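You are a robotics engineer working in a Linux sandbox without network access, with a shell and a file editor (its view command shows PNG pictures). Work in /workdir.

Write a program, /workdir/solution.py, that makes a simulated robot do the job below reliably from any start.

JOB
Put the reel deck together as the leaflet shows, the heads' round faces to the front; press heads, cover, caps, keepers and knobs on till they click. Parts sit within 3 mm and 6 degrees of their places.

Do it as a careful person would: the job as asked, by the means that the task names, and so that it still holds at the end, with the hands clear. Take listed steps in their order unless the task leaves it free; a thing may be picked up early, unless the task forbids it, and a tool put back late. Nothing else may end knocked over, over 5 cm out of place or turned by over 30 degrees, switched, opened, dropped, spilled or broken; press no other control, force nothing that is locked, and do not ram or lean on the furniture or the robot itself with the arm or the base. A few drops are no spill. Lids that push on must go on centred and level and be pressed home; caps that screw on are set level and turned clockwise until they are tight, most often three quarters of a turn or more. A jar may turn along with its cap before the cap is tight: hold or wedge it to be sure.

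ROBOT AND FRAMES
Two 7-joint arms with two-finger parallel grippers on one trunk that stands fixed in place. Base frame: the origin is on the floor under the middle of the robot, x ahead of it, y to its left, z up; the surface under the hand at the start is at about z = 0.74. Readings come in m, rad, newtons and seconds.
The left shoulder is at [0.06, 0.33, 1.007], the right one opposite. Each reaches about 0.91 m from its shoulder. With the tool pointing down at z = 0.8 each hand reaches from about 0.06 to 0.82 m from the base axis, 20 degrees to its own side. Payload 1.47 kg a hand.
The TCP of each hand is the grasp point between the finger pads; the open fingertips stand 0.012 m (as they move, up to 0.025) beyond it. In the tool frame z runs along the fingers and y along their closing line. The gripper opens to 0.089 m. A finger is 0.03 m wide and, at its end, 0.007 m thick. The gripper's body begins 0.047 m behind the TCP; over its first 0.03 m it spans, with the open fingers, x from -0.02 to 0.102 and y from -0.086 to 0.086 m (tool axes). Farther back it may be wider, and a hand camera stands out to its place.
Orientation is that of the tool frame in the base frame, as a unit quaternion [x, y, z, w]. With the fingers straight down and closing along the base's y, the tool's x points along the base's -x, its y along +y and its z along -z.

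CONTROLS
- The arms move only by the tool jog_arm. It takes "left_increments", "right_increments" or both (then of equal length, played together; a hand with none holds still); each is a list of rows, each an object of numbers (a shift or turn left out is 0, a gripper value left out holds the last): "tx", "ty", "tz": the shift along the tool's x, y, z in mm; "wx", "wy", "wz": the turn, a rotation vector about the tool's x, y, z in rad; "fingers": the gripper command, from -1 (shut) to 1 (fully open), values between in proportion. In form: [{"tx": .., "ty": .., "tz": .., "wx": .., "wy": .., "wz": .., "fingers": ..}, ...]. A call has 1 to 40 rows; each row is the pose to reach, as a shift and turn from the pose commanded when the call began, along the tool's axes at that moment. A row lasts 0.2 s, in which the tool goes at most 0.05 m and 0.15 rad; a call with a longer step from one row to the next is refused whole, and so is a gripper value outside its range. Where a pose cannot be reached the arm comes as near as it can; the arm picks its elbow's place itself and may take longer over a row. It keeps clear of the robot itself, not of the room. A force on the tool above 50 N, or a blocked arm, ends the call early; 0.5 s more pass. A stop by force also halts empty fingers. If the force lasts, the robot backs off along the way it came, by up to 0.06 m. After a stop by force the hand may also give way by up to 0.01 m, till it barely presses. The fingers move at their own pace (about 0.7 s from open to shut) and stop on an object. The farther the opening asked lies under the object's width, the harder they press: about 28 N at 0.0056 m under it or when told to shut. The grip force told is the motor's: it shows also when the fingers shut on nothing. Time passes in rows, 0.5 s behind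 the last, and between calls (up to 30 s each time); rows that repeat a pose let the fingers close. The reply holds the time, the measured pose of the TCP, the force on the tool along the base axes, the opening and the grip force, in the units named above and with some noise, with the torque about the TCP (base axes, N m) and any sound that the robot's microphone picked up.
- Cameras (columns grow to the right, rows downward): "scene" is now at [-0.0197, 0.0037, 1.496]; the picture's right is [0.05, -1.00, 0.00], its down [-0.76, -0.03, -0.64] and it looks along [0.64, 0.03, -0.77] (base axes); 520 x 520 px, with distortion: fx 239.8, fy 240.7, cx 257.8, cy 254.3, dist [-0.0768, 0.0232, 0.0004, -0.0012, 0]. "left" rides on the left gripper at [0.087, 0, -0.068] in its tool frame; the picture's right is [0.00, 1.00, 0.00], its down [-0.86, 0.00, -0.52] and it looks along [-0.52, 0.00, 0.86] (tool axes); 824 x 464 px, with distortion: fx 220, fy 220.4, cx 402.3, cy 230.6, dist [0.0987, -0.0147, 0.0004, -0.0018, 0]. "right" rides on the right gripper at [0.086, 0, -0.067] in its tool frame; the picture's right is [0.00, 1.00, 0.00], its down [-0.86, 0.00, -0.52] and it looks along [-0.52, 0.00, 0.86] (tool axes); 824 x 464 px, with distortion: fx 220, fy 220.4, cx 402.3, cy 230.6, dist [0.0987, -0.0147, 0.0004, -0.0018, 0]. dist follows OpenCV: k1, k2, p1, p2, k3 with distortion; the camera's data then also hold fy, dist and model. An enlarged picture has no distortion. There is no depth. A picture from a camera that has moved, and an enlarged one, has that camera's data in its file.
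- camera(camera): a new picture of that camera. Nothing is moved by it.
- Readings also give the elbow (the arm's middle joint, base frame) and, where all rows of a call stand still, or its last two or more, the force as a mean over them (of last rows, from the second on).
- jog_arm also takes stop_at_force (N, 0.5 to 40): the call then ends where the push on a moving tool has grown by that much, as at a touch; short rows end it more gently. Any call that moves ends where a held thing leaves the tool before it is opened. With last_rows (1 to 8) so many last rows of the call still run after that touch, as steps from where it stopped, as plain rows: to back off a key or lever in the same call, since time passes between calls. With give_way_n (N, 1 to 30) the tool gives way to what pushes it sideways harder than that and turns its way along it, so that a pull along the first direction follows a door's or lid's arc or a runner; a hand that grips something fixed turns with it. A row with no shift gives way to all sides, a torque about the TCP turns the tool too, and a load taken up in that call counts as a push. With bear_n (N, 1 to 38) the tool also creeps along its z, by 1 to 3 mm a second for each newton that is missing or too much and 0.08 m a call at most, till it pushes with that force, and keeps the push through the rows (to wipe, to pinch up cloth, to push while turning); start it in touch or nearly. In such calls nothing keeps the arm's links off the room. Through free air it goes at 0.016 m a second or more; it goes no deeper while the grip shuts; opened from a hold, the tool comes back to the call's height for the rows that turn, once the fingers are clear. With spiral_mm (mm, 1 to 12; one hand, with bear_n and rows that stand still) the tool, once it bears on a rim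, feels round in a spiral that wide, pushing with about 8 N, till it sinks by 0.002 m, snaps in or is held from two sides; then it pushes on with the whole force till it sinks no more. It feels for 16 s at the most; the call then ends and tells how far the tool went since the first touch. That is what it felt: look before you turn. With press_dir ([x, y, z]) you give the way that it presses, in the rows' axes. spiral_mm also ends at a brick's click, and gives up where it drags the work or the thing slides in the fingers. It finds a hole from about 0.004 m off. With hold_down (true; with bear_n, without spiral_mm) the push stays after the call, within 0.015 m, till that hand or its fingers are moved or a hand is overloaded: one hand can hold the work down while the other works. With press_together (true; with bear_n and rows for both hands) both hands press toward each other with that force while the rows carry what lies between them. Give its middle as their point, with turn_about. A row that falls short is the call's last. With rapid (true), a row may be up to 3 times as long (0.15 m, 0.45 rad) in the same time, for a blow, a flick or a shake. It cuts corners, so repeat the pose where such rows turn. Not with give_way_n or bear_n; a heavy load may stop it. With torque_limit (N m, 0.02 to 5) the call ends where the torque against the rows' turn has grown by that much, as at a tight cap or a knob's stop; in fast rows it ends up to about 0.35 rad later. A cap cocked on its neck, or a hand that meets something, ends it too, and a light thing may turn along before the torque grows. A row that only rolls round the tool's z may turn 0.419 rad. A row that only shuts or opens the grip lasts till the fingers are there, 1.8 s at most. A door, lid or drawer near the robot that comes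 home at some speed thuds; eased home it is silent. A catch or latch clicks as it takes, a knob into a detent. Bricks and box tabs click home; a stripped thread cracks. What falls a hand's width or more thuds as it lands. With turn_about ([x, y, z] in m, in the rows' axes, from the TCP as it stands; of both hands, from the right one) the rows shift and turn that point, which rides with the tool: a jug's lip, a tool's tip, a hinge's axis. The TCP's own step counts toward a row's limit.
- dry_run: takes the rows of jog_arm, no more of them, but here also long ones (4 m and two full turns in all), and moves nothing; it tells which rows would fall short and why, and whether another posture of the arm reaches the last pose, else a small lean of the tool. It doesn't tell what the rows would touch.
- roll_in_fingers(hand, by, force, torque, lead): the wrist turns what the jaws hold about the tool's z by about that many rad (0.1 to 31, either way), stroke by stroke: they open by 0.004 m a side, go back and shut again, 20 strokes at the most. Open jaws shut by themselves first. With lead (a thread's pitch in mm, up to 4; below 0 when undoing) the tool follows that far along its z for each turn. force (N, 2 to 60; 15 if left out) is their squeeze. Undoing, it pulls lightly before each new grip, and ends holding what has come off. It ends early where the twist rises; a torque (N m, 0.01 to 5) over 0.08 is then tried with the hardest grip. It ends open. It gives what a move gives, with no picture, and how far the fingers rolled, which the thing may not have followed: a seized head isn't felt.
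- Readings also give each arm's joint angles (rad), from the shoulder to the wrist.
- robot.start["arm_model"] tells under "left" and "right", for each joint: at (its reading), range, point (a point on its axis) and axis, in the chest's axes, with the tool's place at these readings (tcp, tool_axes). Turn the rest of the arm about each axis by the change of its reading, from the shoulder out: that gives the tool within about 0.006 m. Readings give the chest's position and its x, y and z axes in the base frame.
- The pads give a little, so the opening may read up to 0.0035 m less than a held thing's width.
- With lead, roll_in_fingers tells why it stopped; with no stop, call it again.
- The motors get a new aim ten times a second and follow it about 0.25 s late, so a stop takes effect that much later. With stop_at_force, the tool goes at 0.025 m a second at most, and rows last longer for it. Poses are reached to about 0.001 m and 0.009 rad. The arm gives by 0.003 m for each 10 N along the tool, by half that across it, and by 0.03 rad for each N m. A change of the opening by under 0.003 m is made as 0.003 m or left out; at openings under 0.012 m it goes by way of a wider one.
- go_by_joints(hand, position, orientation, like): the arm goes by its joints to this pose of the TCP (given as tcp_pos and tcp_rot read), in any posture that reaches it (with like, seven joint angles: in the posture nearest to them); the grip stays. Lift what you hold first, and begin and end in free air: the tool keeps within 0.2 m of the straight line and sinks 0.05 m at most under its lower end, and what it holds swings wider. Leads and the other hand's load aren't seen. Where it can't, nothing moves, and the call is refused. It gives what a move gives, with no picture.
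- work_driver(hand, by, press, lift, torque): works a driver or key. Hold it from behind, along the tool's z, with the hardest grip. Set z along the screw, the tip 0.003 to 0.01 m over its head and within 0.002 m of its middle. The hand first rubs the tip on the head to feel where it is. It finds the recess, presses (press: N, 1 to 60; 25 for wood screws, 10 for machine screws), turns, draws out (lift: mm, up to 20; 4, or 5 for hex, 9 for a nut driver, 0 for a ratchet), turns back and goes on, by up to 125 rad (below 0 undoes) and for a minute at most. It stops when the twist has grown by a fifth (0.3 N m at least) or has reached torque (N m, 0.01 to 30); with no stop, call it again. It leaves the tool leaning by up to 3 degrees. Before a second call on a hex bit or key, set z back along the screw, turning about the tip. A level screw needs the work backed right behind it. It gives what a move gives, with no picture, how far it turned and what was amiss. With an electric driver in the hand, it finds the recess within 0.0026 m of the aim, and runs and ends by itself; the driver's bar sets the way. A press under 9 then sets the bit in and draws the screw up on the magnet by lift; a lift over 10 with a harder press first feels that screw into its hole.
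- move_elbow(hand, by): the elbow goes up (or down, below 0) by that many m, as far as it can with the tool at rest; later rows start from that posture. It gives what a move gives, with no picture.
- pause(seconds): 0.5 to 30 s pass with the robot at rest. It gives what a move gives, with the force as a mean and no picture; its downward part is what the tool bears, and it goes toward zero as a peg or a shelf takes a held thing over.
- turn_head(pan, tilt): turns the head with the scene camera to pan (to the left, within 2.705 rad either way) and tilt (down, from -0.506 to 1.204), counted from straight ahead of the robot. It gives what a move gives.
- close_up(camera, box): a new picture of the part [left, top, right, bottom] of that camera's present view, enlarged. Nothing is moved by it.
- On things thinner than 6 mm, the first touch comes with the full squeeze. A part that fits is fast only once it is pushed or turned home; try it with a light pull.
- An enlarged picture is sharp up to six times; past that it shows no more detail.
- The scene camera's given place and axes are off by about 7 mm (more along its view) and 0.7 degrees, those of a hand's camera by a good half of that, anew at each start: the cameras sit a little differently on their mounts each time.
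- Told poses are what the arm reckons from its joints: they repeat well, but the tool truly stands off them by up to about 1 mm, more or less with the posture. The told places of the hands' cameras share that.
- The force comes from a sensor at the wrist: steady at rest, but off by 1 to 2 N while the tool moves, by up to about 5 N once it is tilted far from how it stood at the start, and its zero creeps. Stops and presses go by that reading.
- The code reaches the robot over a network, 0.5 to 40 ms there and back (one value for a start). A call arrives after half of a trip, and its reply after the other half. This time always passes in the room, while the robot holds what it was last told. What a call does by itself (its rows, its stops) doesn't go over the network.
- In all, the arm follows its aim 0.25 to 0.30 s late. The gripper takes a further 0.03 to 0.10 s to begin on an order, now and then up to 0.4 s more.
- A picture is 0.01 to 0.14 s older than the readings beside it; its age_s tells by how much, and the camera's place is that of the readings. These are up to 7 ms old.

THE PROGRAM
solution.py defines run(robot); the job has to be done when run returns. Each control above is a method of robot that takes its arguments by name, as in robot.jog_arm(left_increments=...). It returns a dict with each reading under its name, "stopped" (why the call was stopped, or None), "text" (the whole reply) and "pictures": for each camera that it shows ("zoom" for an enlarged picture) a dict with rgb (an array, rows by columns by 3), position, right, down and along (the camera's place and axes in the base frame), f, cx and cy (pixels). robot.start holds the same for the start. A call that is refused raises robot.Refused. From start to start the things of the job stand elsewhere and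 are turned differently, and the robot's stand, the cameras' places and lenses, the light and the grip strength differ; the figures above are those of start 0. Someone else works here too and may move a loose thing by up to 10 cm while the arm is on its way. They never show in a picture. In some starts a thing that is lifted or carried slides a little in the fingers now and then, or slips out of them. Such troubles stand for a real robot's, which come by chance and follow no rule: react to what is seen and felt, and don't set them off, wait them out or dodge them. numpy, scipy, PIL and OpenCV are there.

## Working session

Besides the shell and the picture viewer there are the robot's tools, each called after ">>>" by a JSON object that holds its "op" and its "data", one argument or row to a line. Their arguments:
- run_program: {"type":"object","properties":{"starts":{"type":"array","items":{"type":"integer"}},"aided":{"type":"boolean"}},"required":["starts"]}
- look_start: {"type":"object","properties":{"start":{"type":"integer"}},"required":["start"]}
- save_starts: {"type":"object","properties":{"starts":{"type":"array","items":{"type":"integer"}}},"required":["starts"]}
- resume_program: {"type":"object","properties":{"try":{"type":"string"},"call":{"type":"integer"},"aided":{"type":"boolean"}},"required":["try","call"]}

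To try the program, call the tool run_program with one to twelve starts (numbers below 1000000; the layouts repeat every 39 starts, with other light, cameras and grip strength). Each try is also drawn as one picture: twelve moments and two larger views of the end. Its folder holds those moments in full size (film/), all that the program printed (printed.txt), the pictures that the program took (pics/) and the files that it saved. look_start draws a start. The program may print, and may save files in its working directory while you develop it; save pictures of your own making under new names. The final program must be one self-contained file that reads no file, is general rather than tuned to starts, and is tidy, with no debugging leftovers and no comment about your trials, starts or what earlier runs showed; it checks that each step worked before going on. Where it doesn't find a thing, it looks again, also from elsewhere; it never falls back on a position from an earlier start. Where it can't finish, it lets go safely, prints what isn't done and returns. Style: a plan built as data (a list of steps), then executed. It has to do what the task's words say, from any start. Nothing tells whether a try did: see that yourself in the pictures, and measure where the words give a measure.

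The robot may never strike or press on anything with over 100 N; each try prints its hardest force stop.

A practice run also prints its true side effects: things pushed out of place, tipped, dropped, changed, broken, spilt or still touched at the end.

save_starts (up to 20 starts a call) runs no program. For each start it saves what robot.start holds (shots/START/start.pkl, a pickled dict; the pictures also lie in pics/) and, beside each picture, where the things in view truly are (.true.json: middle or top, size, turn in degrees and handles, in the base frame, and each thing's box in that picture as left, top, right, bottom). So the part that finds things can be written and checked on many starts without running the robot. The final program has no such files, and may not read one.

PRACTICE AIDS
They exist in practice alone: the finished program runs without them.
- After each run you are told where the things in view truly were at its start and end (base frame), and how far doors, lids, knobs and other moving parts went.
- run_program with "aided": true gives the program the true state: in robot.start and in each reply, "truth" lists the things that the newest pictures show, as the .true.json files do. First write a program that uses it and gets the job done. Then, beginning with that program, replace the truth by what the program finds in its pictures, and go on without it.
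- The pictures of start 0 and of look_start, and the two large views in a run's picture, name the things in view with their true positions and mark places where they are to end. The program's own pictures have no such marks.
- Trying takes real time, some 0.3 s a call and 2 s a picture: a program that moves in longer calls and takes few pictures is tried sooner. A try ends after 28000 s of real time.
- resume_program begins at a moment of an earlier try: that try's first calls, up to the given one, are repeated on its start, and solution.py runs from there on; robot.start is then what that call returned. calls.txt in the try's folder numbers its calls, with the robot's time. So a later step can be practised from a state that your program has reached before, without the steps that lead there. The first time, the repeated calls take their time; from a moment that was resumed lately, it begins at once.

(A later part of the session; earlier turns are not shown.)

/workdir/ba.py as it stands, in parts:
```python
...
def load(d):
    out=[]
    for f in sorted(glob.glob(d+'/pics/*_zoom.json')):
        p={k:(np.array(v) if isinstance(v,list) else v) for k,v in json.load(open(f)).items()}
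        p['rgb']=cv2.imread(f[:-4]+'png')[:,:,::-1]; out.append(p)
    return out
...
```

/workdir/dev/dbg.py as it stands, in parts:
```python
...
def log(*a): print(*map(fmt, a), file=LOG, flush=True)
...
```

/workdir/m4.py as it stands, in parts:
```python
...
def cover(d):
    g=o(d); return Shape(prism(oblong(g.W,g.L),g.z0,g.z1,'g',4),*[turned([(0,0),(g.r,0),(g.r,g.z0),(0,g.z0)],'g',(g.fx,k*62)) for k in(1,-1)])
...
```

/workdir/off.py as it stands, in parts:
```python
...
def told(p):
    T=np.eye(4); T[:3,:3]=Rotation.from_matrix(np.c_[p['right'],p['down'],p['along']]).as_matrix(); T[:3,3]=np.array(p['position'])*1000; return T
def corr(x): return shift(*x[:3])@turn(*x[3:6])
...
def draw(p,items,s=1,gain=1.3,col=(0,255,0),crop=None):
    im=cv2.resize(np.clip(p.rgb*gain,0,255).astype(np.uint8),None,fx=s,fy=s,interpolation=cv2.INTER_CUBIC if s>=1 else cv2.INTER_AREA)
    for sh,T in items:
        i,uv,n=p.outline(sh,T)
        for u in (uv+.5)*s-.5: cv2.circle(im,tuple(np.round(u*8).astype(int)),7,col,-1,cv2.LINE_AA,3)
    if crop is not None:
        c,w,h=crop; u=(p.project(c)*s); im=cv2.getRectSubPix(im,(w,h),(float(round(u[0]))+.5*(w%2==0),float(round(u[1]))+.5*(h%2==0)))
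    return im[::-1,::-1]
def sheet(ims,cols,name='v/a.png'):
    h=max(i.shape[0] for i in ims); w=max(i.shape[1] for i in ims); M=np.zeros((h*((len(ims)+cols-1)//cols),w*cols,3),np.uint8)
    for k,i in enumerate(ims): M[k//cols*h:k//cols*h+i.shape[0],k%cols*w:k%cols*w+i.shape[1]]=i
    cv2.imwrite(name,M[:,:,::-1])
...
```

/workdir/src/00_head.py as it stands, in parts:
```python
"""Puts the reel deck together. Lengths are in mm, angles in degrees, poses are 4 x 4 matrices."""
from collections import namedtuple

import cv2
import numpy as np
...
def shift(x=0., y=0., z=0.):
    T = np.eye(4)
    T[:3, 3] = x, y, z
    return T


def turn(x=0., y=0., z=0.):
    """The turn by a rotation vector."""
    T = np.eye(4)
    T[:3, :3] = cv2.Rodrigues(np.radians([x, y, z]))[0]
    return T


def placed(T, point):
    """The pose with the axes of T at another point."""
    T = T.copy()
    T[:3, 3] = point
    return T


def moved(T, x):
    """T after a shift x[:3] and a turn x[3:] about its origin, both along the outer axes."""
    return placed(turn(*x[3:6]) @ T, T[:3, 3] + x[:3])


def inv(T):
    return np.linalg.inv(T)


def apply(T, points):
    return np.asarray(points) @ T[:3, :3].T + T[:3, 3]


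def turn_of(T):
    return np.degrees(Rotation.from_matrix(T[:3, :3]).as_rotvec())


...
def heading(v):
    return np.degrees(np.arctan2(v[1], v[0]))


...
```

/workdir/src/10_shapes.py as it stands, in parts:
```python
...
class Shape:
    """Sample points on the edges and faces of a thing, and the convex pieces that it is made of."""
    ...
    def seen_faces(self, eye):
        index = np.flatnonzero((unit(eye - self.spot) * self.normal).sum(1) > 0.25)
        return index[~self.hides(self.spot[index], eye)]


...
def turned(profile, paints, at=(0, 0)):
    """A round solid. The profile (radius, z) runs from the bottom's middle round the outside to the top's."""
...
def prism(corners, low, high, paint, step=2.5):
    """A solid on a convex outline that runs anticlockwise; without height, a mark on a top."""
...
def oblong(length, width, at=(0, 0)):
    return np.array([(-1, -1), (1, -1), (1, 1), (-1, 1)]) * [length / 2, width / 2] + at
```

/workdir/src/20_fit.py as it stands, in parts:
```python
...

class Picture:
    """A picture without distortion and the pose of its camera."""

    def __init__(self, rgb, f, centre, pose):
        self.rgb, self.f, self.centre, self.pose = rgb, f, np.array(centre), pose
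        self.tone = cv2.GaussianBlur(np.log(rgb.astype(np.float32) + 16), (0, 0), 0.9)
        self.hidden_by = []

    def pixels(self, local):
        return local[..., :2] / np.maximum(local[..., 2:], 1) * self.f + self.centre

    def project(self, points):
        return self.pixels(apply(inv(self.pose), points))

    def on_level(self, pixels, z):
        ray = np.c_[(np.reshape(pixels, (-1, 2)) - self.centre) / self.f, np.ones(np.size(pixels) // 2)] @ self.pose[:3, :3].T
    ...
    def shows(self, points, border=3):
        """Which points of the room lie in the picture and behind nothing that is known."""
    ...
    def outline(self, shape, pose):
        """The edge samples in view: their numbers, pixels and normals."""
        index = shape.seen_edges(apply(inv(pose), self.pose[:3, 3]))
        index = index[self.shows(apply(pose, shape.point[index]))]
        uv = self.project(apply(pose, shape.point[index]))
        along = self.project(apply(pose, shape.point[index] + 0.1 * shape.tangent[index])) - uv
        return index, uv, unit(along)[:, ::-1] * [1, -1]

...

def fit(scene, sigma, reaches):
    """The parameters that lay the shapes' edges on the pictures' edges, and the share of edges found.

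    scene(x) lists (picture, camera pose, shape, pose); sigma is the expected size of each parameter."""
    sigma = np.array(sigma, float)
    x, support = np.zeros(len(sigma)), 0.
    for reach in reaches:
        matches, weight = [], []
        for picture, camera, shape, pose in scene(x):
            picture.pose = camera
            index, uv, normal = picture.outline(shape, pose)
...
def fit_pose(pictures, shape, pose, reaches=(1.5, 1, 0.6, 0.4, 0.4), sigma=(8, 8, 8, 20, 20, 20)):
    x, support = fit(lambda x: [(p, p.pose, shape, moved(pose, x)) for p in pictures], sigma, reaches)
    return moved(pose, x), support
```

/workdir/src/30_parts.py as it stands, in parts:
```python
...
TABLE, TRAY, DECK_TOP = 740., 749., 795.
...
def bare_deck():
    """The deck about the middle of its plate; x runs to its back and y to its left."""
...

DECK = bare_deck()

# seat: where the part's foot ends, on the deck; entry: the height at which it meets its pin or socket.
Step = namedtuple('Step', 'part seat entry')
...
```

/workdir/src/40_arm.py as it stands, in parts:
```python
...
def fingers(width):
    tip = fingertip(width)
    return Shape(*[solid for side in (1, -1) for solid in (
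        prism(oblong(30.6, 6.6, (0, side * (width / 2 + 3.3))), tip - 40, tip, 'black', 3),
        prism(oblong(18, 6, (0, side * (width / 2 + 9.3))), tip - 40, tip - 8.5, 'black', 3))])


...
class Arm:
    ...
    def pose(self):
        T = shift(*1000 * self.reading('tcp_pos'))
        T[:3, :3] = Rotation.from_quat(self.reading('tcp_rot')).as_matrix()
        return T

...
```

```bash
cd /workdir
cat >> off.py <<'E'
STARTS=[1,2,4,5,9,12,13,15,17,20,22,23]
def data(s):
    D=pickle.load(open(f'/workdir/runs/010_start{s}/data.pkl','rb')); V=[]
    for v in D['views']:
        p=Picture(cv2.imdecode(v['png'],1),v['f'],v['centre'],v['told'].copy()); p.__dict__.update({k:v[k] for k in v if k not in('png','centre')})
        if v['hand'] is not None: p.hidden_by.append((fingers(v['width']),v['hand']))
        V.append(p)
    return V,D['things']
E
python - <<'E'
exec(open('/workdir/off.py').read())
ims=[]
for s in (1,13,22):
    V,th=data(s); print(len(th),[v.tag for v in V][-8:], V[1].f)
    ims+=[cv2.resize(v.rgb,(312,312),interpolation=cv2.INTER_AREA) for v in [V[0],V[1],V[2],V[7],V[8]]]
sheet(ims,5)
E
```

```text
16 ['cal', 'cal', 'near reel platter', 'near reel platter', 'near empty reel', 'near empty reel', 'near erase head', 'near erase head'] 1256.8
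16 ['cal', 'cal', 'near reel keeper', 'near reel keeper', 'near erase head', 'near erase head', 'near reel platter', 'near reel platter'] 1347.2
16 ['cal', 'cal', 'near erase head', 'near erase head', 'near reel keeper', 'near reel keeper', 'near reel platter', 'near reel platter'] 1273.6
```

View /workdir/v/a.png

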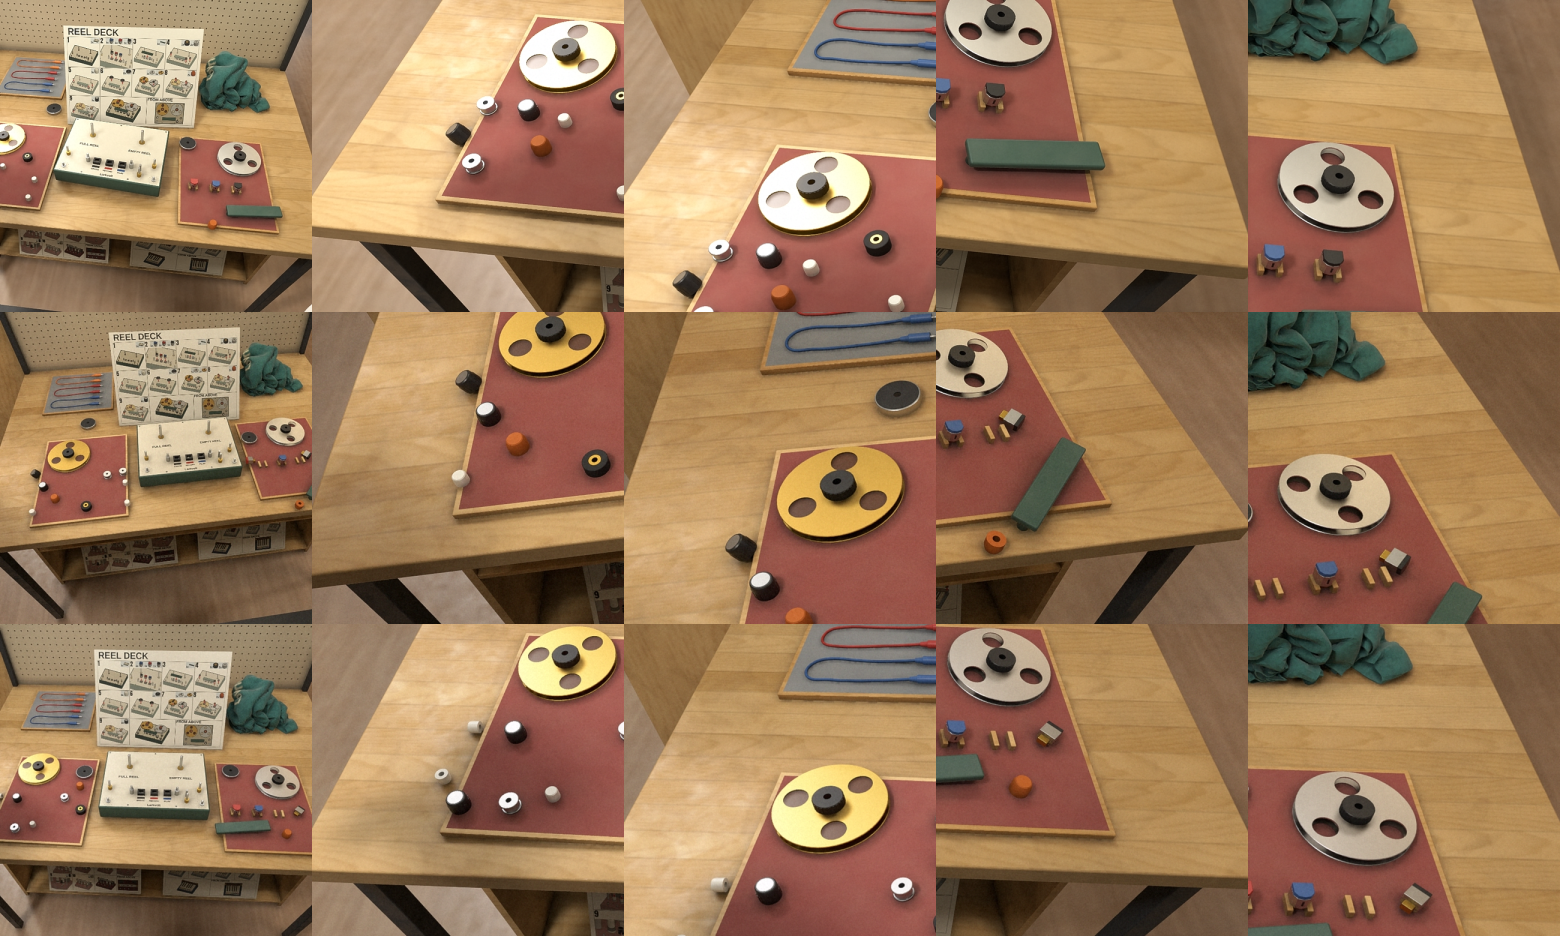

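```bash
cd /workdir
python - <<'E'
exec(open('/workdir/off.py').read())
ims=[]
for s in STARTS:
    V,th=data(s); d=[t for t in th if t['name']=='reel deck'][0]; c=np.array(d['centre'])*1000
    p=[v for v in V if v.tag=='cal'][3]
    # rectify
    g=np.stack(np.meshgrid(np.arange(195,-195,-1.),np.arange(140,-140,-1.)),-1)
    P=np.c_[g[...,1].ravel()+c[0],g[...,0].ravel()+c[1],np.full(g.size//2,795.)]
    uv=p.project(P).reshape(*g.shape).astype(np.float32)
    ims.append(cv2.remap(p.rgb,uv,None,cv2.INTER_LINEAR))
sheet(ims,4)
E
```

```text
(no output)
```

View /workdir/v/a.png

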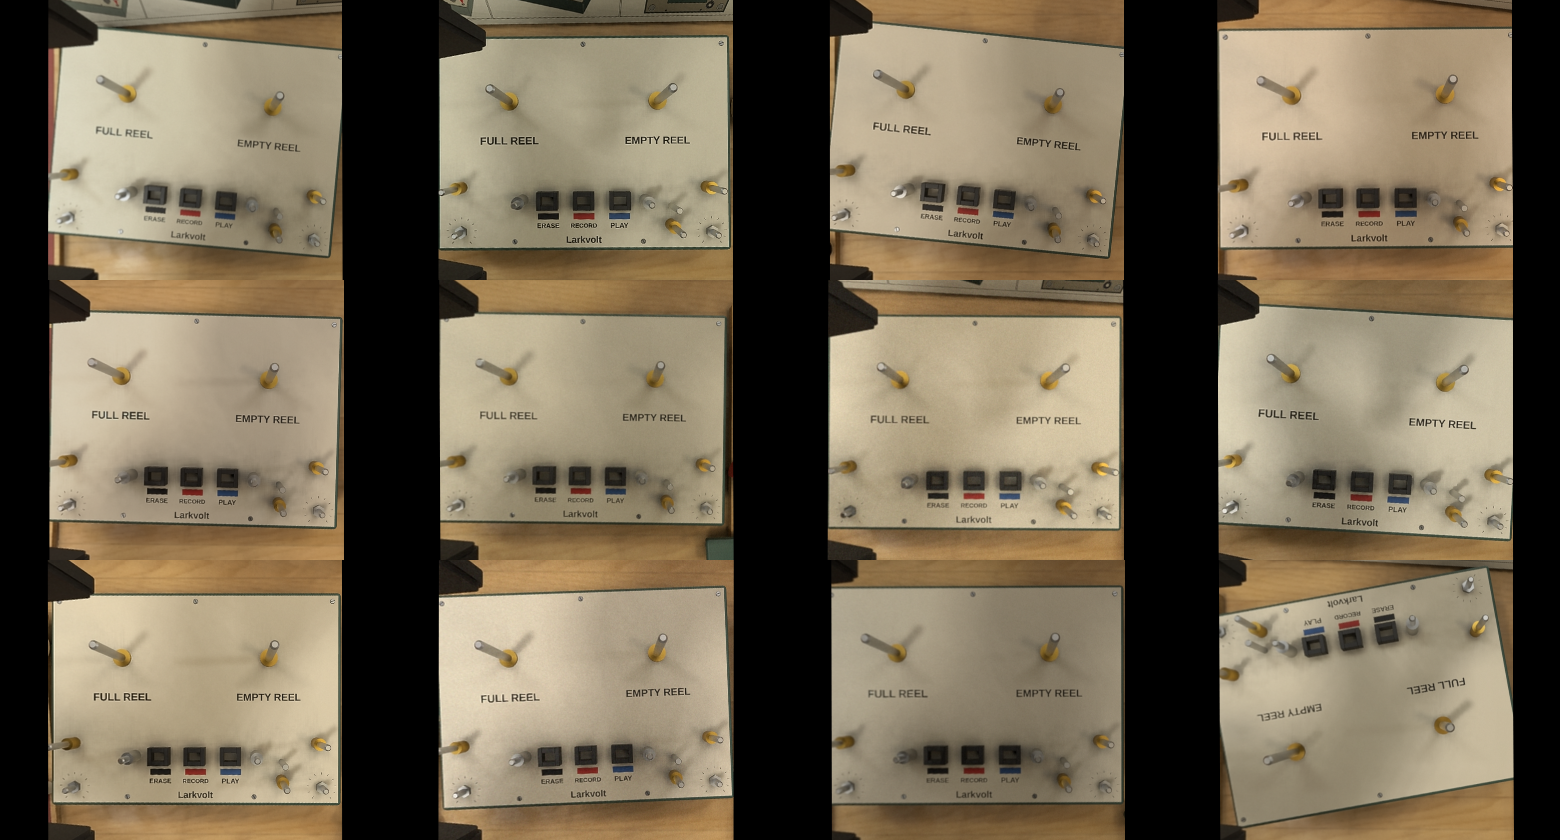

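```bash
cd /workdir; python - <<'E'
import re
s=open('src/20_fit.py').read()
s=s.replace('''class Picture:
    """A picture without distortion and the pose of its camera."""

    def __init__(self, rgb, f, centre, pose):
        self.rgb, self.f, self.centre, self.pose = rgb, f, np.array(centre), pose
        self.tone = cv2.GaussianBlur(np.log(rgb.astype(np.float32) + 16), (0, 0), 0.9)
        self.hidden_by = []
''','''# Relative to the deck's plate: log(red / green), log(blue / green), their spreads, least and most brightness.
PAINTS = {
    'white': (0, 0.05, 0.12, 0.18, 0.42, 9), 'black': (0, 0.1, 0.35, 0.35, -9, 0.42),
    'metal': (0.05, 0.05, 0.25, 0.25, 0.25, 9), 'brass': (0.2, -0.8, 0.2, 0.35, 0.3, 9),
    'orange': (0.7, -0.8, 0.2, 0.35, 0.25, 9), 'red': (0.85, 0.1, 0.3, 0.2, 0.3, 9),
    'blue': (-0.4, 0.55, 0.25, 0.25, 0.15, 9), 'green': (-0.35, 0, 0.15, 0.2, 0.1, 0.7),
    'mat': (0.75, 0.1, 0.25, 0.15, 0.15, 9), 'wood': (0.2, -0.35, 0.15, 0.2, 0.3, 9),
    'any': (0, 0, 9, 9, -9, 9)}
TURNS = 8


class Picture:
    """A picture without distortion, the pose of its camera, and the colour that the deck's plate has in it."""

    def __init__(self, rgb, f, centre, pose, white=(200., 200., 200.)):
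        self.rgb, self.f, self.centre, self.pose, self.white = rgb, f, np.array(centre), pose, np.float32(white)
        self.tone = cv2.GaussianBlur(np.log(rgb.astype(np.float32) + 16), (0, 0), 0.9)
        self.hidden_by = []

    def scale(self, point):
        """Pixels to the mm at a point."""
        return self.f / apply(inv(self.pose), point)[2]

    def coarse(self, point, grain):
        """The picture with pixels no finer than `grain` mm at a point."""
        k = min(1., 1 / grain / self.scale(point))
        rgb = cv2.resize(self.rgb, None, fx=k, fy=k, interpolation=cv2.INTER_AREA)
        other = Picture(rgb, k * self.f, k * (self.centre + 0.5) - 0.5, self.pose, self.white)
        other.hidden_by = self.hidden_by
        return other

    @cached_property
    def layers(self):
        """Maps from 0 to 1: an edge is near (one for each way that it runs), then each paint shows."""
        gx, gy = (cv2.Sobel(self.tone, -1, *order) / 8 for order in ((1, 0), (0, 1)))
        slopes = [np.linalg.norm(gx * np.cos(a) + gy * np.sin(a), axis=2) for a in np.arange(TURNS) * np.pi / TURNS]
        layers = []
        for k, slope in enumerate(slopes):
            clear = np.maximum(slope - 1.2 * slopes[k - TURNS // 2] - 0.012, 0)
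            layers.append(cv2.GaussianBlur(clear / (clear + 0.04), (0, 0), 0.7))
        colour = self.rgb.astype(np.float32) / self.white
        red, green, blue = np.log(colour + 0.04).transpose(2, 0, 1)
        light = colour.max(2)
        for a, b, da, db, dark, bright in PAINTS.values():
            hue = np.exp(-0.5 * (((red - green - a) / da) ** 2 + ((blue - green - b) / db) ** 2) ** 2)
            layers.append(hue * np.clip(0.5 + 7 * np.minimum(light - dark, bright - light), 0, 1))
        return np.array(layers, np.float32)

    def paint(self, name):
        return self.layers[TURNS + list(PAINTS).index(name)]

    def read(self, image, points):
        u, v = np.clip(np.rint(self.project(points)), 0, np.array(image.shape[1::-1]) - 1).astype(int).T
        return image[v, u]
''')
s=s.replace('''

def fit(scene, sigma, reaches):''','''
    def match(self, shape, pose, offsets=np.zeros((1, 3)), samples=70):
        """How well (0 to 1) edges and paints agree with a shape at a pose, for each offset of that pose."""
        edges, _, normal = self.outline(shape, pose)
        faces = shape.seen_faces(apply(inv(pose), self.pose[:3, 3]))
        faces = faces[self.shows(apply(pose, shape.spot[faces]))]
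        if len(edges) < 10 or len(faces) < 5:
            return np.zeros(len(offsets))
        ways = np.rint(np.arctan2(normal[:, 1], normal[:, 0]) * TURNS / np.pi).astype(int) % TURNS
        paints = TURNS + np.array([list(PAINTS).index(name) for name in shape.paint[faces]])
        back, score = inv(self.pose), 1
        offsets = (offsets @ back[:3, :3].T).astype(np.float32)
        for points, layer, power in ((shape.point[edges], ways, 0), (shape.spot[faces], paints, -0.5)):
            keep = np.linspace(0, len(points) - 1, min(samples, len(points))).astype(int)
            local, layer = apply(back @ pose, points[keep]).astype(np.float32), layer[keep]
            uv = np.clip(self.pixels(local + offsets[:, None]) + 0.5, 0, np.array(self.rgb.shape[1::-1]) - 1).astype(int)
            weight = np.bincount(layer)[layer] ** float(power) * np.where(layer == len(self.layers) - 1, 1e-6, 1)
            score = score * (self.layers[layer, uv[..., 1], uv[..., 0]] @ weight / weight.sum())
        return np.sqrt(score)


def search(picture, shape, poses, offsets, keep=1):
    """The best of all poses at all offsets, as (score, pose)."""
    scores = np.array([picture.match(shape, pose, offsets) for pose in poses])
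    return [(scores[k].max(), shift(*offsets[scores[k].argmax()]) @ poses[k]) for k in np.argsort(-scores.max(1))[:keep]]


def grid(reach, step):
    """Level offsets within a reach."""
    x, y = np.meshgrid(*[np.arange(-(reach // step), reach // step + 1) * step] * 2)
    return np.c_[x.ravel(), y.ravel(), 0 * x.ravel()][np.hypot(x, y).ravel() <= reach]


def fit(scene, sigma, reaches):''')
open('src/20_fit.py','w').write(s)
s=open('src/00_head.py').read().replace('from collections import namedtuple\n','from collections import namedtuple\nfrom functools import cached_property\n')
open('src/00_head.py','w').write(s)
s=open('src/30_parts.py').read()
s=s.replace('''DECK = bare_deck()
''','''DECK = bare_deck()
CASE = Shape(prism(oblong(220, 300), TABLE - DECK_TOP, -1.5, 'green', 8), prism(oblong(215, 292.7), -1.5, 0, 'white', 8))
''')
open('src/30_parts.py','w').write(s)
E
cat > t5.py <<'E'
exec(open('off.py').read())
import time
def plate_colour(p,deck):
    pts=apply(deck,grid(95,10)); return np.median(p.read(p.rgb,pts[p.shows(pts)]),axis=0)
out={}
for s in STARTS:
    V,th=data(s); d=[t for t in th if t['name']=='reel deck'][0]; t0=time.time()
    p=V[0]; px=p.rgb.reshape(-1,3); lo=px.min(1); p.white=np.float32(np.median(px[(lo>np.percentile(lo,90))],axis=0))
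    c=np.array([650,0,DECK_TOP]); q=p.coarse(c,5)
    (sc,T),=search(q,CASE,[shift(*c)@turn(z=a) for a in range(0,180,4)],grid(220,6))
    T,_=fit_pose([p],CASE,T,(8,6,4,3,2),(10,10,.1,.1,.1,5))
    res=[]
    for a in (0,180):
        D,sup=fit_pose([p],DECK,T@turn(z=a),(4,3,2,2),(5,5,.1,.1,.1,2)); res.append((p.match(DECK,D,samples=600)[0],sup,D))
    deck=max(res,key=lambda r:r[0])[2]; w=plate_colour(p,deck)
    print(s,round(sc,2),[(round(r[0],2),round(r[1],2)) for r in res],deck[:2,3]-np.array(d['centre'][:2])*1000,round(heading(deck[:,0])-90-d['yaw'],1),p.white,w,round(time.time()-t0,1))
    o=out[s]=dict(scene_white=w)
    for side in('left','right'):
        P=[v for v in V if v.tag=='cal' and v.side==side]; t0=time.time()
        white=np.median([plate_colour(p,deck) for p in P],axis=0); D=[]
        for p in P:
            p.white=np.float32(white); q=p.coarse(deck[:3,3],2.)
            (sc,T),=search(q,DECK,[deck],grid(30,2)); D.append(T[:3,3])
        D0=placed(deck,np.mean(D,0))
        x,sup=fit(lambda x:[(p,p.told@corr(x),DECK,moved(D0,x[6:])) for p in P],[6]*3+[1]*3+[6,6,1,.1,.1,1],[10,8,6,5,4,3,2,1.5,1,.7,.5,.5])
        D1=moved(D0,x[6:]); r=[]
        for p in P:
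            T,u=fit_pose([p],DECK,D1,(1.5,1,.6,.4),(1,1,1,.01,.01,.01)); r.append(np.linalg.norm(T[:3,3]-D1[:3,3]))
        print('   ',side,len(P),np.ptp(D,axis=0)[:2],x[:6],round(sup,2),D1[:3,3]-[d['centre'][0]*1000,d['centre'][1]*1000,795],round(heading(D1[:,0])-90-d['yaw'],1),np.array(r),white,round(time.time()-t0,1))
        o[side]=(corr(x),D1,white)
    p=V[0]; D1=o['left'][1]
    x,sup=fit(lambda x:[(p,p.told@corr(x),DECK,D1)],[5,5,8,1,1,1],[25,18,12,8,6,4,3,2,2]); o['scene']=corr(x); print('    scene',x,round(sup,2))
pickle.dump(out,open('cal10.pkl','wb'))
E
python t5.py
```

```text
1 0.72 [(np.float64(0.33), np.float64(0.15)), (np.float64(0.66), np.float64(0.47))] [-0.56 14.44] 0.5 [248. 236. 205.] [250. 238. 205.] 1.0
    left 5 [4. 6.] [-0.99  2.57 -7.05  0.1   0.32  0.1 ] 0.44 [-2.01 -0.2  -0.79] -0.1 [0.1  0.11 0.06 0.08 0.16] [221. 210. 180.] 0.6
    right 5 [10. 14.] [-3.63  5.89 -2.38 -0.17  0.54  0.14] 0.52 [-2.62 -0.06  0.03] -0.0 [0.08 0.06 0.4  0.15 0.1 ] [235. 220. 189.] 0.6
    scene [ 0.94  2.79 -2.53 -0.02  0.81  0.21] 0.47
2 0.72 [(np.float64(0.64), np.float64(0.46)), (np.float64(0.32), np.float64(0.13))] [2.09 4.12] 0.4 [220. 214. 185.] [228. 221. 187.] 1.0
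    left 5 [4. 4.] [-0.53 -1.6  -4.15 -0.25 -0.28  0.16] 0.52 [-1.6   1.06  0.04] 0.1 [0.21 0.19 0.11 0.33 0.18] [185. 176. 148.] 0.6
    right 5 [4. 4.] [ 1.76  1.35 -4.92 -0.03 -0.1  -0.28] 0.48 [-1.11  0.67 -0.37] -0.1 [0.19 0.08 0.18 0.33 0.12] [192. 182. 151.] 0.6
    scene [-2.53  3.93 -1.22  0.07  0.31  0.08] 0.46
4 0.68 [(np.float64(0.27), np.float64(0.09)), (np.float64(0.47), np.float64(0.2))] [-12.67  -8.07] 1.4 [200. 183. 156.] [206. 187. 158.] 1.0
    left 5 [2. 6.] [ 2.2   0.54 -3.17  0.07 -0.19  0.04] 0.51 [-0.16  0.32 -1.15] 0.1 [0.11 0.25 0.1  0.4  0.13] [179. 164. 137.] 0.6
    right 5 [ 6. 10.] [-0.36 -0.27  7.43 -0.12 -0.04  0.22] 0.55 [ 0.59  0.86 -0.02] 0.2 [0.07 0.18 0.14 0.11 0.07] [180. 165. 138.] 0.6
    scene [-2.6  -0.45 -5.06  0.89 -0.2   0.45] 0.36
5 0.76 [(np.float64(0.65), np.float64(0.44)), (np.float64(0.33), np.float64(0.13))] [6.11 9.62] -0.2 [180. 171. 149.] [184. 173. 149.] 0.9
    left 5 [ 8. 12.] [ 3.02  2.52  7.35 -0.07 -0.16  0.37] 0.51 [-1.59  0.83 -1.37] 0.0 [0.14 0.15 0.1  0.34 0.24] [199. 178. 150.] 0.6
    right 5 [4. 6.] [ 0.79 -2.9   0.8   0.04  0.05  0.45] 0.42 [-2.07  2.33  0.06] -0.2 [0.05 0.35 0.11 0.26 0.09] [180. 171. 149.] 0.6
    scene [ 0.73  2.02 -0.93 -0.31  0.5  -0.35] 0.46
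9 0.69 [(np.float64(0.61), np.float64(0.45)), (np.float64(0.31), np.float64(0.14))] [-8.04  4.94] -0.1 [255. 222. 184.] [255. 223. 183.] 1.0
    left 5 [4. 6.] [-1.17 -0.37 -5.25  0.1   0.37 -0.08] 0.49 [-0.3  -0.31 -0.83] -0.3 [0.11 0.09 0.35 0.17 0.13] [222. 203. 174.] 0.7
    right 5 [10. 10.] [ 0.81  4.61 -1.42 -0.18  0.03  0.14] 0.48 [ 0.07 -0.13  0.01] -0.4 [0.2  0.11 0.08 0.13 0.13] [249. 220. 182.] 0.6
    scene [-0.05 -0.34  5.99  0.32  0.34  0.05] 0.46
12 0.71 [(np.float64(0.64), np.float64(0.47)), (np.float64(0.31), np.float64(0.13))] [-11.73   2.77] 0.9 [208. 189. 159.] [210. 190. 158.] 0.9
    left 5 [ 8. 10.] [ 2.41 -0.95 -7.41  0.31 -0.05  0.04] 0.46 [-1.02  0.38 -1.06] 0.2 [0.19 0.23 0.3  0.11 0.14] [187. 174. 143.] 0.6
    right 5 [4. 2.] [ 1.64  1.15 -1.79 -0.03 -0.14 -0.22] 0.5 [-0.75  0.9  -0.01] 0.8 [0.11 0.26 0.12 0.23 0.06] [214. 199. 164.] 0.7
    scene [-1.07 -1.2   4.97  0.43  0.18  0.58] 0.49
13 0.73 [(np.float64(0.63), np.float64(0.46)), (np.float64(0.32), np.float64(0.14))] [8.38 6.22] -0.1 [217. 200. 169.] [222. 204. 170.] 1.0
    left 5 [4. 4.] [-0.59 -0.83 -2.24 -0.04 -0.37 -0.05] 0.37 [-0.41 -0.34  0.09] -0.4 [1.32 0.87 0.57 0.42 0.17] [192. 175. 143.] 0.7
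    right 5 [10. 12.] [ 1.67  2.45  2.91 -0.46 -0.02 -0.64] 0.52 [ 0.13  2.03 -1.59] -0.0 [0.13 0.26 0.44 0.16 0.13] [180. 178. 157.] 0.7
    scene [ 1.52  3.08 -4.51 -0.16  0.35  0.2 ] 0.47
15 0.73 [(np.float64(0.32), np.float64(0.12)), (np.float64(0.64), np.float64(0.43))] [-7.63 -5.35] -0.4 [220. 207. 175.] [225. 210. 175.] 1.0
    left 5 [4. 6.] [-1.64 -0.74  7.36 -0.14  0.13  0.1 ] 0.53 [-1.27  0.87 -0.74] -0.4 [0.22 0.18 0.25 0.14 0.11] [178. 168. 142.] 0.7
    right 5 [10. 10.] [-0.47  4.27  2.58 -0.04  0.11 -0.31] 0.52 [-2.03  0.16 -0.82] -0.5 [0.13 0.24 0.2  0.07 0.04] [212. 192. 162.] 0.7
    scene [-1.44  3.83  6.74  0.54 -0.28  0.09] 0.46
17 0.74 [(np.float64(0.66), np.float64(0.48)), (np.float64(0.31), np.float64(0.15))] [15.38  7.52] 0.2 [209. 193. 165.] [214. 195. 165.] 1.0
    left 5 [2. 2.] [ 1.02  0.76 -4.92 -0.26  0.01  0.16] 0.52 [-0.65  1.07 -1.34] -0.2 [0.41 0.08 0.08 0.08 0.34] [182. 166. 136.] 0.7
    right 5 [6. 8.] [ 2.04 -0.83  4.07  0.52  0.01 -0.03] 0.44 [-0.63  2.06 -0.  ] 0.1 [0.04 0.4  0.9  0.2  0.15] [171. 159. 136.] 0.7
    scene [ 2.44  0.07 -6.7  -0.51  0.3   0.49] 0.36
20 0.75 [(np.float64(0.65), np.float64(0.43)), (np.float64(0.31), np.float64(0.12))] [0.9  1.15] -0.7 [207. 204. 185.] [211. 208. 186.] 1.0
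    left 5 [6. 6.] [ 2.96  1.31 -3.43  0.5   0.07 -0.09] 0.51 [-0.71 -0.66 -0.4 ] -0.6 [0.11 0.1  0.05 0.34 0.36] [197. 182. 157.] 0.7
    right 5 [4. 6.] [-2.23  0.88 -3.98 -0.41 -0.08  0.06] 0.49 [-0.75  1.34  0.23] -0.5 [0.22 0.6  0.24 0.08 0.12] [205. 200. 180.] 0.7
    scene [-1.37 -0.97  6.93 -0.19  0.2  -0.1 ] 0.48
22 0.75 [(np.float64(0.64), np.float64(0.43)), (np.float64(0.31), np.float64(0.13))] [-1.4   3.98] 0.7 [223. 210. 184.] [225. 212. 184.] 1.0
    left 5 [10.  8.] [ 2.11 -2.62  2.82  0.07  0.29  0.17] 0.43 [ 0.05 -0.34 -1.17] 0.2 [0.08 0.46 0.37 0.25 0.11] [148. 136. 111.] 0.7
    right 5 [4. 2.] [ 2.97  1.21  2.29  0.42 -0.19 -0.25] 0.41 [ 0.32 -1.33  0.64] 0.0 [0.19 0.74 0.13 0.2  0.23] [210. 200. 175.] 0.7
    scene [ 4.24  2.29  9.43  0.16 -0.    0.29] 0.47
23 0.68 [(np.float64(0.28), np.float64(0.11)), (np.float64(0.63), np.float64(0.41))] [-13.18   6.39] -361.1 [197. 191. 165.] [201. 194. 165.] 1.0
    left 5 [10.  8.] [ 2.55 -4.16 -2.48 -0.17  0.39 -0.64] 0.47 [ 0.38  0.17 -0.99] -360.0 [0.12 0.24 0.08 0.21 0.15] [153. 142. 119.] 0.6
    right 5 [12.  8.] [ -2.95  -4.2  -10.31  -0.5    0.05   0.05] 0.48 [ 0.27 -0.31  0.2 ] -360.2 [0.05 0.11 0.3  0.14 0.26] [205. 181. 150.] 0.6
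    scene [ 5.09  0.05  7.59  0.67  0.06 -0.85] 0.43
```

```bash
cd /workdir; cat > t6.py <<'E'
exec(open('off.py').read())
C=pickle.load(open('cal10.pkl','rb'))
for s,side in((13,'left'),(17,'right'),(22,'right'),(20,'right'),(22,'left')):
    V,th=data(s); P=[v for v in V if v.tag=='cal' and v.side==side]; X,D,w=C[s][side]
    for k in range(3):
        x,sup=fit(lambda x:[(p,p.told@X@corr(x),DECK,moved(D,x[6:])) for p in P],[6]*3+[1]*3+[6,6,1,.1,.1,1],[3,2,2,1.5,1.5,1,1,.7,.5,.5])
        X=X@corr(x); D=moved(D,x[6:]); r=[]
        for p in P:
            T,u=fit_pose([p],DECK,D,(1.5,1,.6,.4),(1,1,1,.01,.01,.01)); r.append(np.linalg.norm(T[:3,3]-D[:3,3]))
        print(s,side,X[:3,3],turn_of(X),D[:3,3],round(sup,3),np.array(r))
    if s==13: sheet([draw(p,[(DECK,D)]) for p in P[:4]],2)
E
python t6.py
```

```text
13 left [-0.56 -0.91 -2.25] [-0.06 -0.39 -0.  ] [ 659.59 -101.35  795.09] 0.375 [1.31 0.84 0.56 0.4  0.16]
13 left [-0.53 -0.96 -2.25] [-0.07 -0.4   0.02] [ 659.6  -101.35  795.08] 0.375 [1.3  0.81 0.55 0.39 0.17]
13 left [-0.52 -0.99 -2.25] [-0.08 -0.4   0.04] [ 659.6  -101.35  795.08] 0.375 [1.3  0.8  0.56 0.39 0.17]
17 right [ 2.13 -0.59  4.35] [ 0.59 -0.05  0.19] [609.39 -98.   794.8 ] 0.443 [0.03 0.18 0.98 0.15 0.12]
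17 right [ 2.16 -0.57  4.4 ] [ 0.6  -0.07  0.22] [609.4  -98.01 794.77] 0.441 [0.04 0.2  0.97 0.12 0.1 ]
17 right [ 2.17 -0.56  4.41] [ 0.6  -0.07  0.22] [609.4  -98.01 794.78] 0.441 [0.04 0.21 0.96 0.1  0.1 ]
22 right [2.97 1.24 2.18] [ 0.42 -0.18 -0.33] [610.31  -1.31 795.73] 0.415 [0.16 0.73 0.13 0.2  0.23]
22 right [2.94 1.19 2.1 ] [ 0.4  -0.15 -0.45] [610.29  -1.27 795.79] 0.415 [0.1  0.69 0.13 0.22 0.24]
22 right [2.83 1.08 2.  ] [ 0.37 -0.09 -0.66] [610.28  -1.22 795.86] 0.416 [0.08 0.64 0.12 0.24 0.24]
20 right [-2.13  0.88 -3.93] [-0.41 -0.12  0.15] [654.26  -2.68 795.21] 0.492 [0.23 0.67 0.24 0.09 0.11]
20 right [-2.03  0.89 -3.9 ] [-0.4  -0.15  0.21] [654.27  -2.69 795.19] 0.492 [0.24 0.67 0.24 0.09 0.1 ]
20 right [-1.97  0.9  -3.89] [-0.4  -0.17  0.25] [654.27  -2.7  795.18] 0.492 [0.25 0.67 0.24 0.09 0.1 ]
22 left [ 2.21 -2.62  2.98] [0.08 0.25 0.26] [610.09  -0.37 793.69] 0.433 [0.11 0.41 0.4  0.25 0.12]
22 left [ 2.24 -2.62  3.01] [0.08 0.24 0.29] [610.09  -0.38 793.66] 0.433 [0.12 0.39 0.42 0.25 0.13]
22 left [ 2.26 -2.62  3.03] [0.08 0.23 0.3 ] [610.1   -0.39 793.65] 0.434 [0.13 0.38 0.42 0.25 0.13]
```

View /workdir/v/a.png

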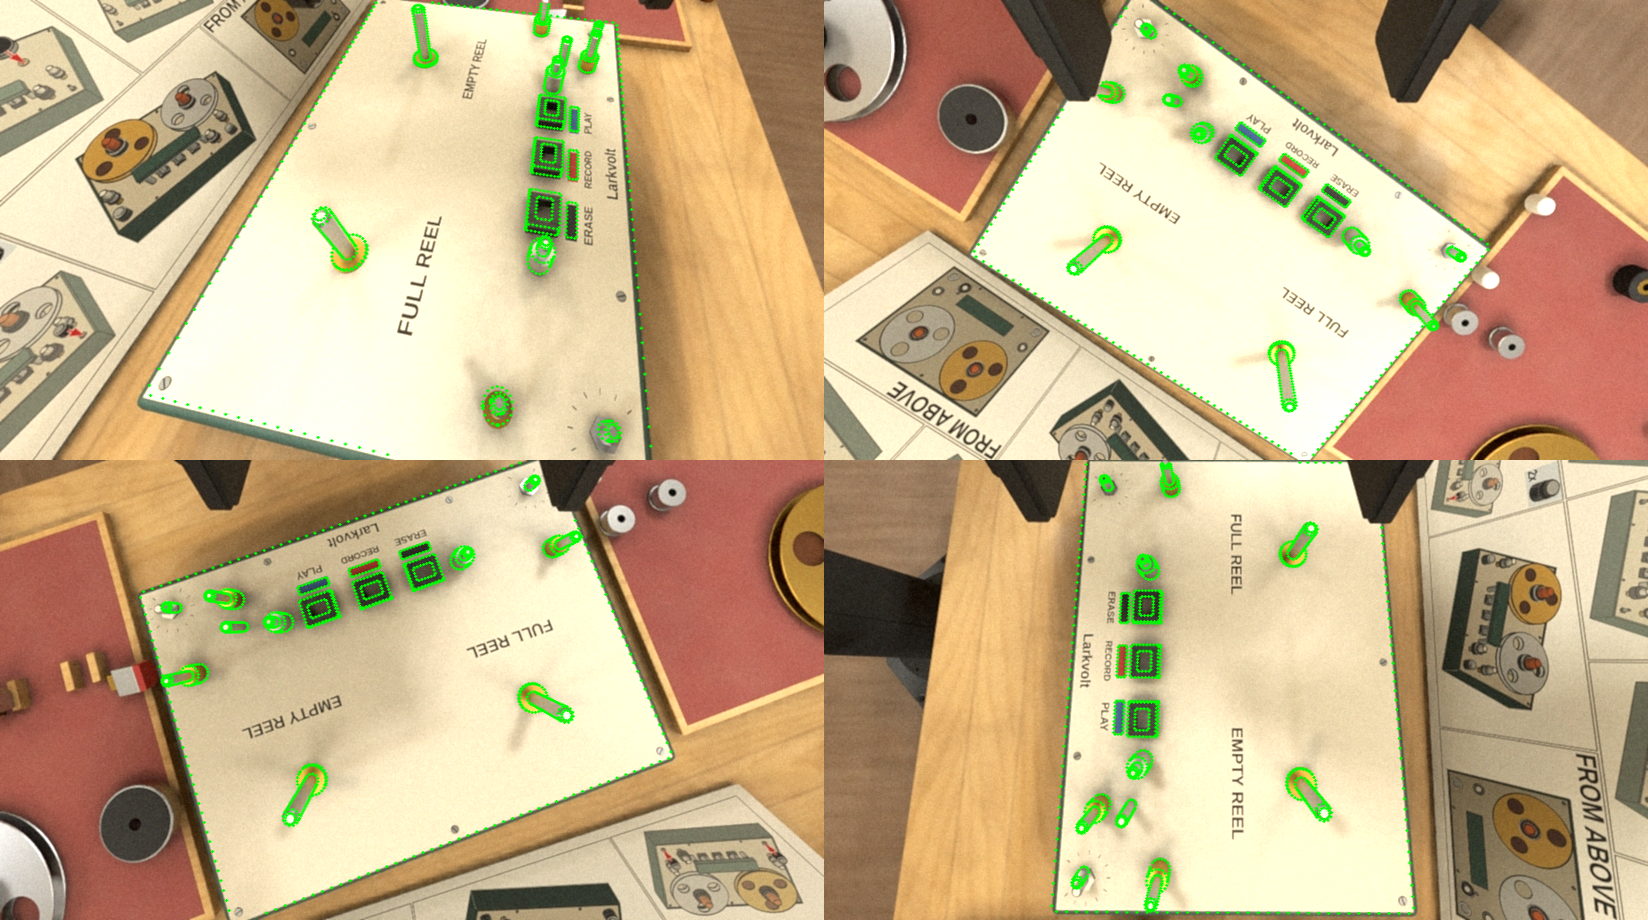

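```bash
cd /workdir; cat > t6.py <<'E'
exec(open('off.py').read())
import time
C=pickle.load(open('cal10.pkl','rb'))
PLATE=Shape(prism(oblong(215,292.7),0,0,'white',8),turned([(0,0),(1,0),(1,.1),(0,.1)],'any',(0,0)) ) if 0 else Shape(prism(oblong(215,292.7),-.1,0,'white',6))
for s in STARTS:
  V,th=data(s)
  for side in('left','right'):
    P=[v for v in V if v.tag=='cal' and v.side==side]; X0,D,w=C[s][side]; X=np.eye(4); t0=time.time()
    for S,re in((PLATE,[12,9,7,5,4,3,2,2]),(DECK,[2,1.5,1.5,1,1,.7,.5,.5])):
        x,sup=fit(lambda x:[(p,p.told@X@corr(x),S,moved(D,x[6:])) for p in P],[6]*3+[1]*3+[6,6,1,.1,.1,1],re)
        X=X@corr(x); D=moved(D,x[6:]); r=[]
        if S is PLATE: X1=X
    for p in P:
        T,u=fit_pose([p],DECK,D,(1.5,1,.6,.4),(1,1,1,.01,.01,.01)); r.append(np.linalg.norm(T[:3,3]-D[:3,3]))
    print(s,side[0],X[:3,3],turn_of(X),'d1',(X[:3,3]-X1[:3,3]).round(1),turn_of(inv(X1)@X),'d0',turn_of(inv(X0)@X),D[2,3].round(1),round(sup,2),np.array(r))
    C[s][side]=(X,D,w)
pickle.dump(C,open('cal10.pkl','wb'))
E
python t6.py
```

```text
1 l [-1.    2.42 -6.95] [0.07 0.29 0.27] d1 [-0.3 -0.4  2.5] [0.02 0.05 0.12] d0 [-0.03 -0.03  0.17] 794.1 0.44 [0.08 0.11 0.09 0.08 0.22]
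1 r [-3.63  5.8  -2.37] [-0.19  0.53  0.21] d1 [-4.7  3.   1.5] [0.43 0.75 0.29] d0 [-0.02 -0.01  0.07] 795.1 0.52 [0.06 0.05 0.42 0.1  0.13]
2 l [-0.46 -1.63 -4.15] [-0.26 -0.3   0.24] d1 [-5.1  0.8  1.3] [ 0.12  0.9  -0.49] d0 [-0.01 -0.03  0.08] 795.0 0.52 [0.22 0.3  0.12 0.36 0.19]
2 r [ 1.65  1.32 -4.88] [-0.04 -0.07 -0.34] d1 [4.2 0.6 0.6] [ 0.04 -0.59 -0.08] d0 [-0.    0.04 -0.07] 794.6 0.48 [0.12 0.07 0.23 0.35 0.1 ]
4 l [ 2.21  0.48 -3.06] [ 0.06 -0.22  0.17] d1 [-0.2 -0.1  0. ] [-0.03  0.    0.16] d0 [-0.01 -0.03  0.13] 793.7 0.51 [0.09 0.24 0.12 0.4  0.13]
4 r [-0.34 -0.28  7.44] [-0.12 -0.05  0.24] d1 [-0.  -0.3  3.1] [ 0.05 -0.01  0.09] d0 [-0.   -0.01  0.02] 795.0 0.55 [0.07 0.16 0.15 0.1  0.07]
5 l [3.05 2.42 7.44] [-0.09 -0.17  0.39] d1 [-0.1 -0.1  2.7] [ 0.08 -0.04  0.24] d0 [-0.02 -0.01  0.03] 793.5 0.51 [0.15 0.14 0.09 0.34 0.29]
5 r [ 1.15 -2.73  1.01] [ 0.1  -0.09  0.8 ] d1 [ 0.5 -0.4  3. ] [ 0.03 -0.11  0.07] d0 [ 0.06 -0.14  0.35] 795.0 0.42 [0.03 0.2  0.2  0.22 0.11]
9 l [-1.18 -0.39 -5.21] [ 0.09  0.38 -0.09] d1 [-1.2  0.5  0.1] [0.08 0.18 0.12] d0 [-0.    0.01 -0.01] 794.1 0.49 [0.11 0.09 0.36 0.16 0.12]
9 r [ 0.8   4.56 -1.39] [-0.19  0.04  0.09] d1 [3.6 1.3 0.4] [ 0.1  -0.56  0.36] d0 [-0.01  0.01 -0.05] 795.0 0.48 [0.19 0.12 0.08 0.13 0.14]
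12 l [ 2.27 -0.78 -7.28] [ 0.36 -0.   -0.06] d1 [ 0.4 -4.5 -1.9] [-0.6   0.04  0.04] d0 [ 0.05  0.05 -0.1 ] 793.8 0.45 [0.17 0.17 0.46 0.05 0.12]
12 r [ 1.59  1.11 -1.73] [-0.03 -0.11 -0.32] d1 [0.2 0.4 0.4] [ 0.07 -0.02 -0.02] d0 [-0.01  0.03 -0.09] 794.9 0.5 [0.06 0.23 0.15 0.23 0.07]
13 l [-0.49 -1.08 -2.24] [-0.1  -0.41  0.02] d1 [-0.9  0.6  1.8] [0.13 0.26 0.09] d0 [-0.06 -0.04  0.07] 795.1 0.37 [1.29 0.75 0.55 0.44 0.2 ]
13 r [1.72 2.65 3.09] [-0.4  -0.04 -0.58] d1 [ 0.1 -0.6  2.6] [-0.    0.09 -0.43] d0 [ 0.06 -0.02  0.06] 793.2 0.52 [0.13 0.16 0.69 0.18 0.11]
15 l [-1.56 -0.78  7.38] [-0.15  0.1   0.15] d1 [ 0.2 -0.2  3.1] [ 0.07 -0.03  0.02] d0 [-0.01 -0.03  0.05] 794.2 0.53 [0.19 0.18 0.22 0.13 0.11]
15 r [-0.49  4.22  2.61] [-0.05  0.11 -0.32] d1 [ 0.  -0.2  3.1] [ 0.08 -0.   -0.01] d0 [-0.01  0.01 -0.  ] 794.2 0.52 [0.14 0.24 0.19 0.08 0.03]
17 l [ 1.07  0.55 -4.9 ] [-0.3  -0.03  0.33] d1 [ 0.4 -1.1 -1.8] [-0.23 -0.05 -0.07] d0 [-0.05 -0.04  0.17] 793.6 0.53 [0.26 0.1  0.1  0.1  0.28]
17 r [ 2.2  -0.59  4.36] [ 0.6  -0.09  0.32] d1 [0.5 0.4 3. ] [ 0.22 -0.06 -0.18] d0 [ 0.08 -0.1   0.35] 794.8 0.44 [0.02 0.2  0.96 0.13 0.12]
20 l [ 2.94  1.26 -3.38] [ 0.49  0.08 -0.12] d1 [-0.1  0.3  0.3] [ 0.05  0.05 -0.11] d0 [-0.01  0.01 -0.03] 794.6 0.51 [0.09 0.12 0.03 0.35 0.29]
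20 r [-1.97  1.54 -3.83] [-0.23 -0.32  0.88] d1 [0.3 0.5 0.1] [ 0.1  -0.15  0.4 ] d0 [ 0.18 -0.24  0.81] 795.0 0.18 [0.07 0.07 0.45 0.18 0.18]
22 l [ 2.24 -2.63  2.97] [0.07 0.24 0.25] d1 [-0.7 -0.4  2.6] [0.01 0.1  0.16] d0 [ 0.01 -0.04  0.08] 793.7 0.43 [0.11 0.41 0.41 0.25 0.11]
22 r [2.9  1.27 2.07] [ 0.42 -0.14 -0.45] d1 [-0.1  0.3  0.1] [ 0.09  0.04 -0.15] d0 [ 0.    0.05 -0.2 ] 795.9 0.41 [0.13 0.64 0.14 0.19 0.26]
23 l [ 2.4  -4.19 -2.5 ] [-0.18  0.44 -0.75] d1 [-0.3  0.2  0.2] [ 0.03  0.07 -0.05] d0 [-0.01  0.05 -0.11] 794.0 0.47 [0.11 0.28 0.08 0.21 0.12]
23 r [ -3.    -4.13 -10.35] [-0.48  0.07  0.  ] d1 [-4.4 -5.  -0.3] [-0.78  0.65  0.13] d0 [ 0.01  0.02 -0.05] 795.2 0.48 [0.06 0.1  0.33 0.09 0.27]
```

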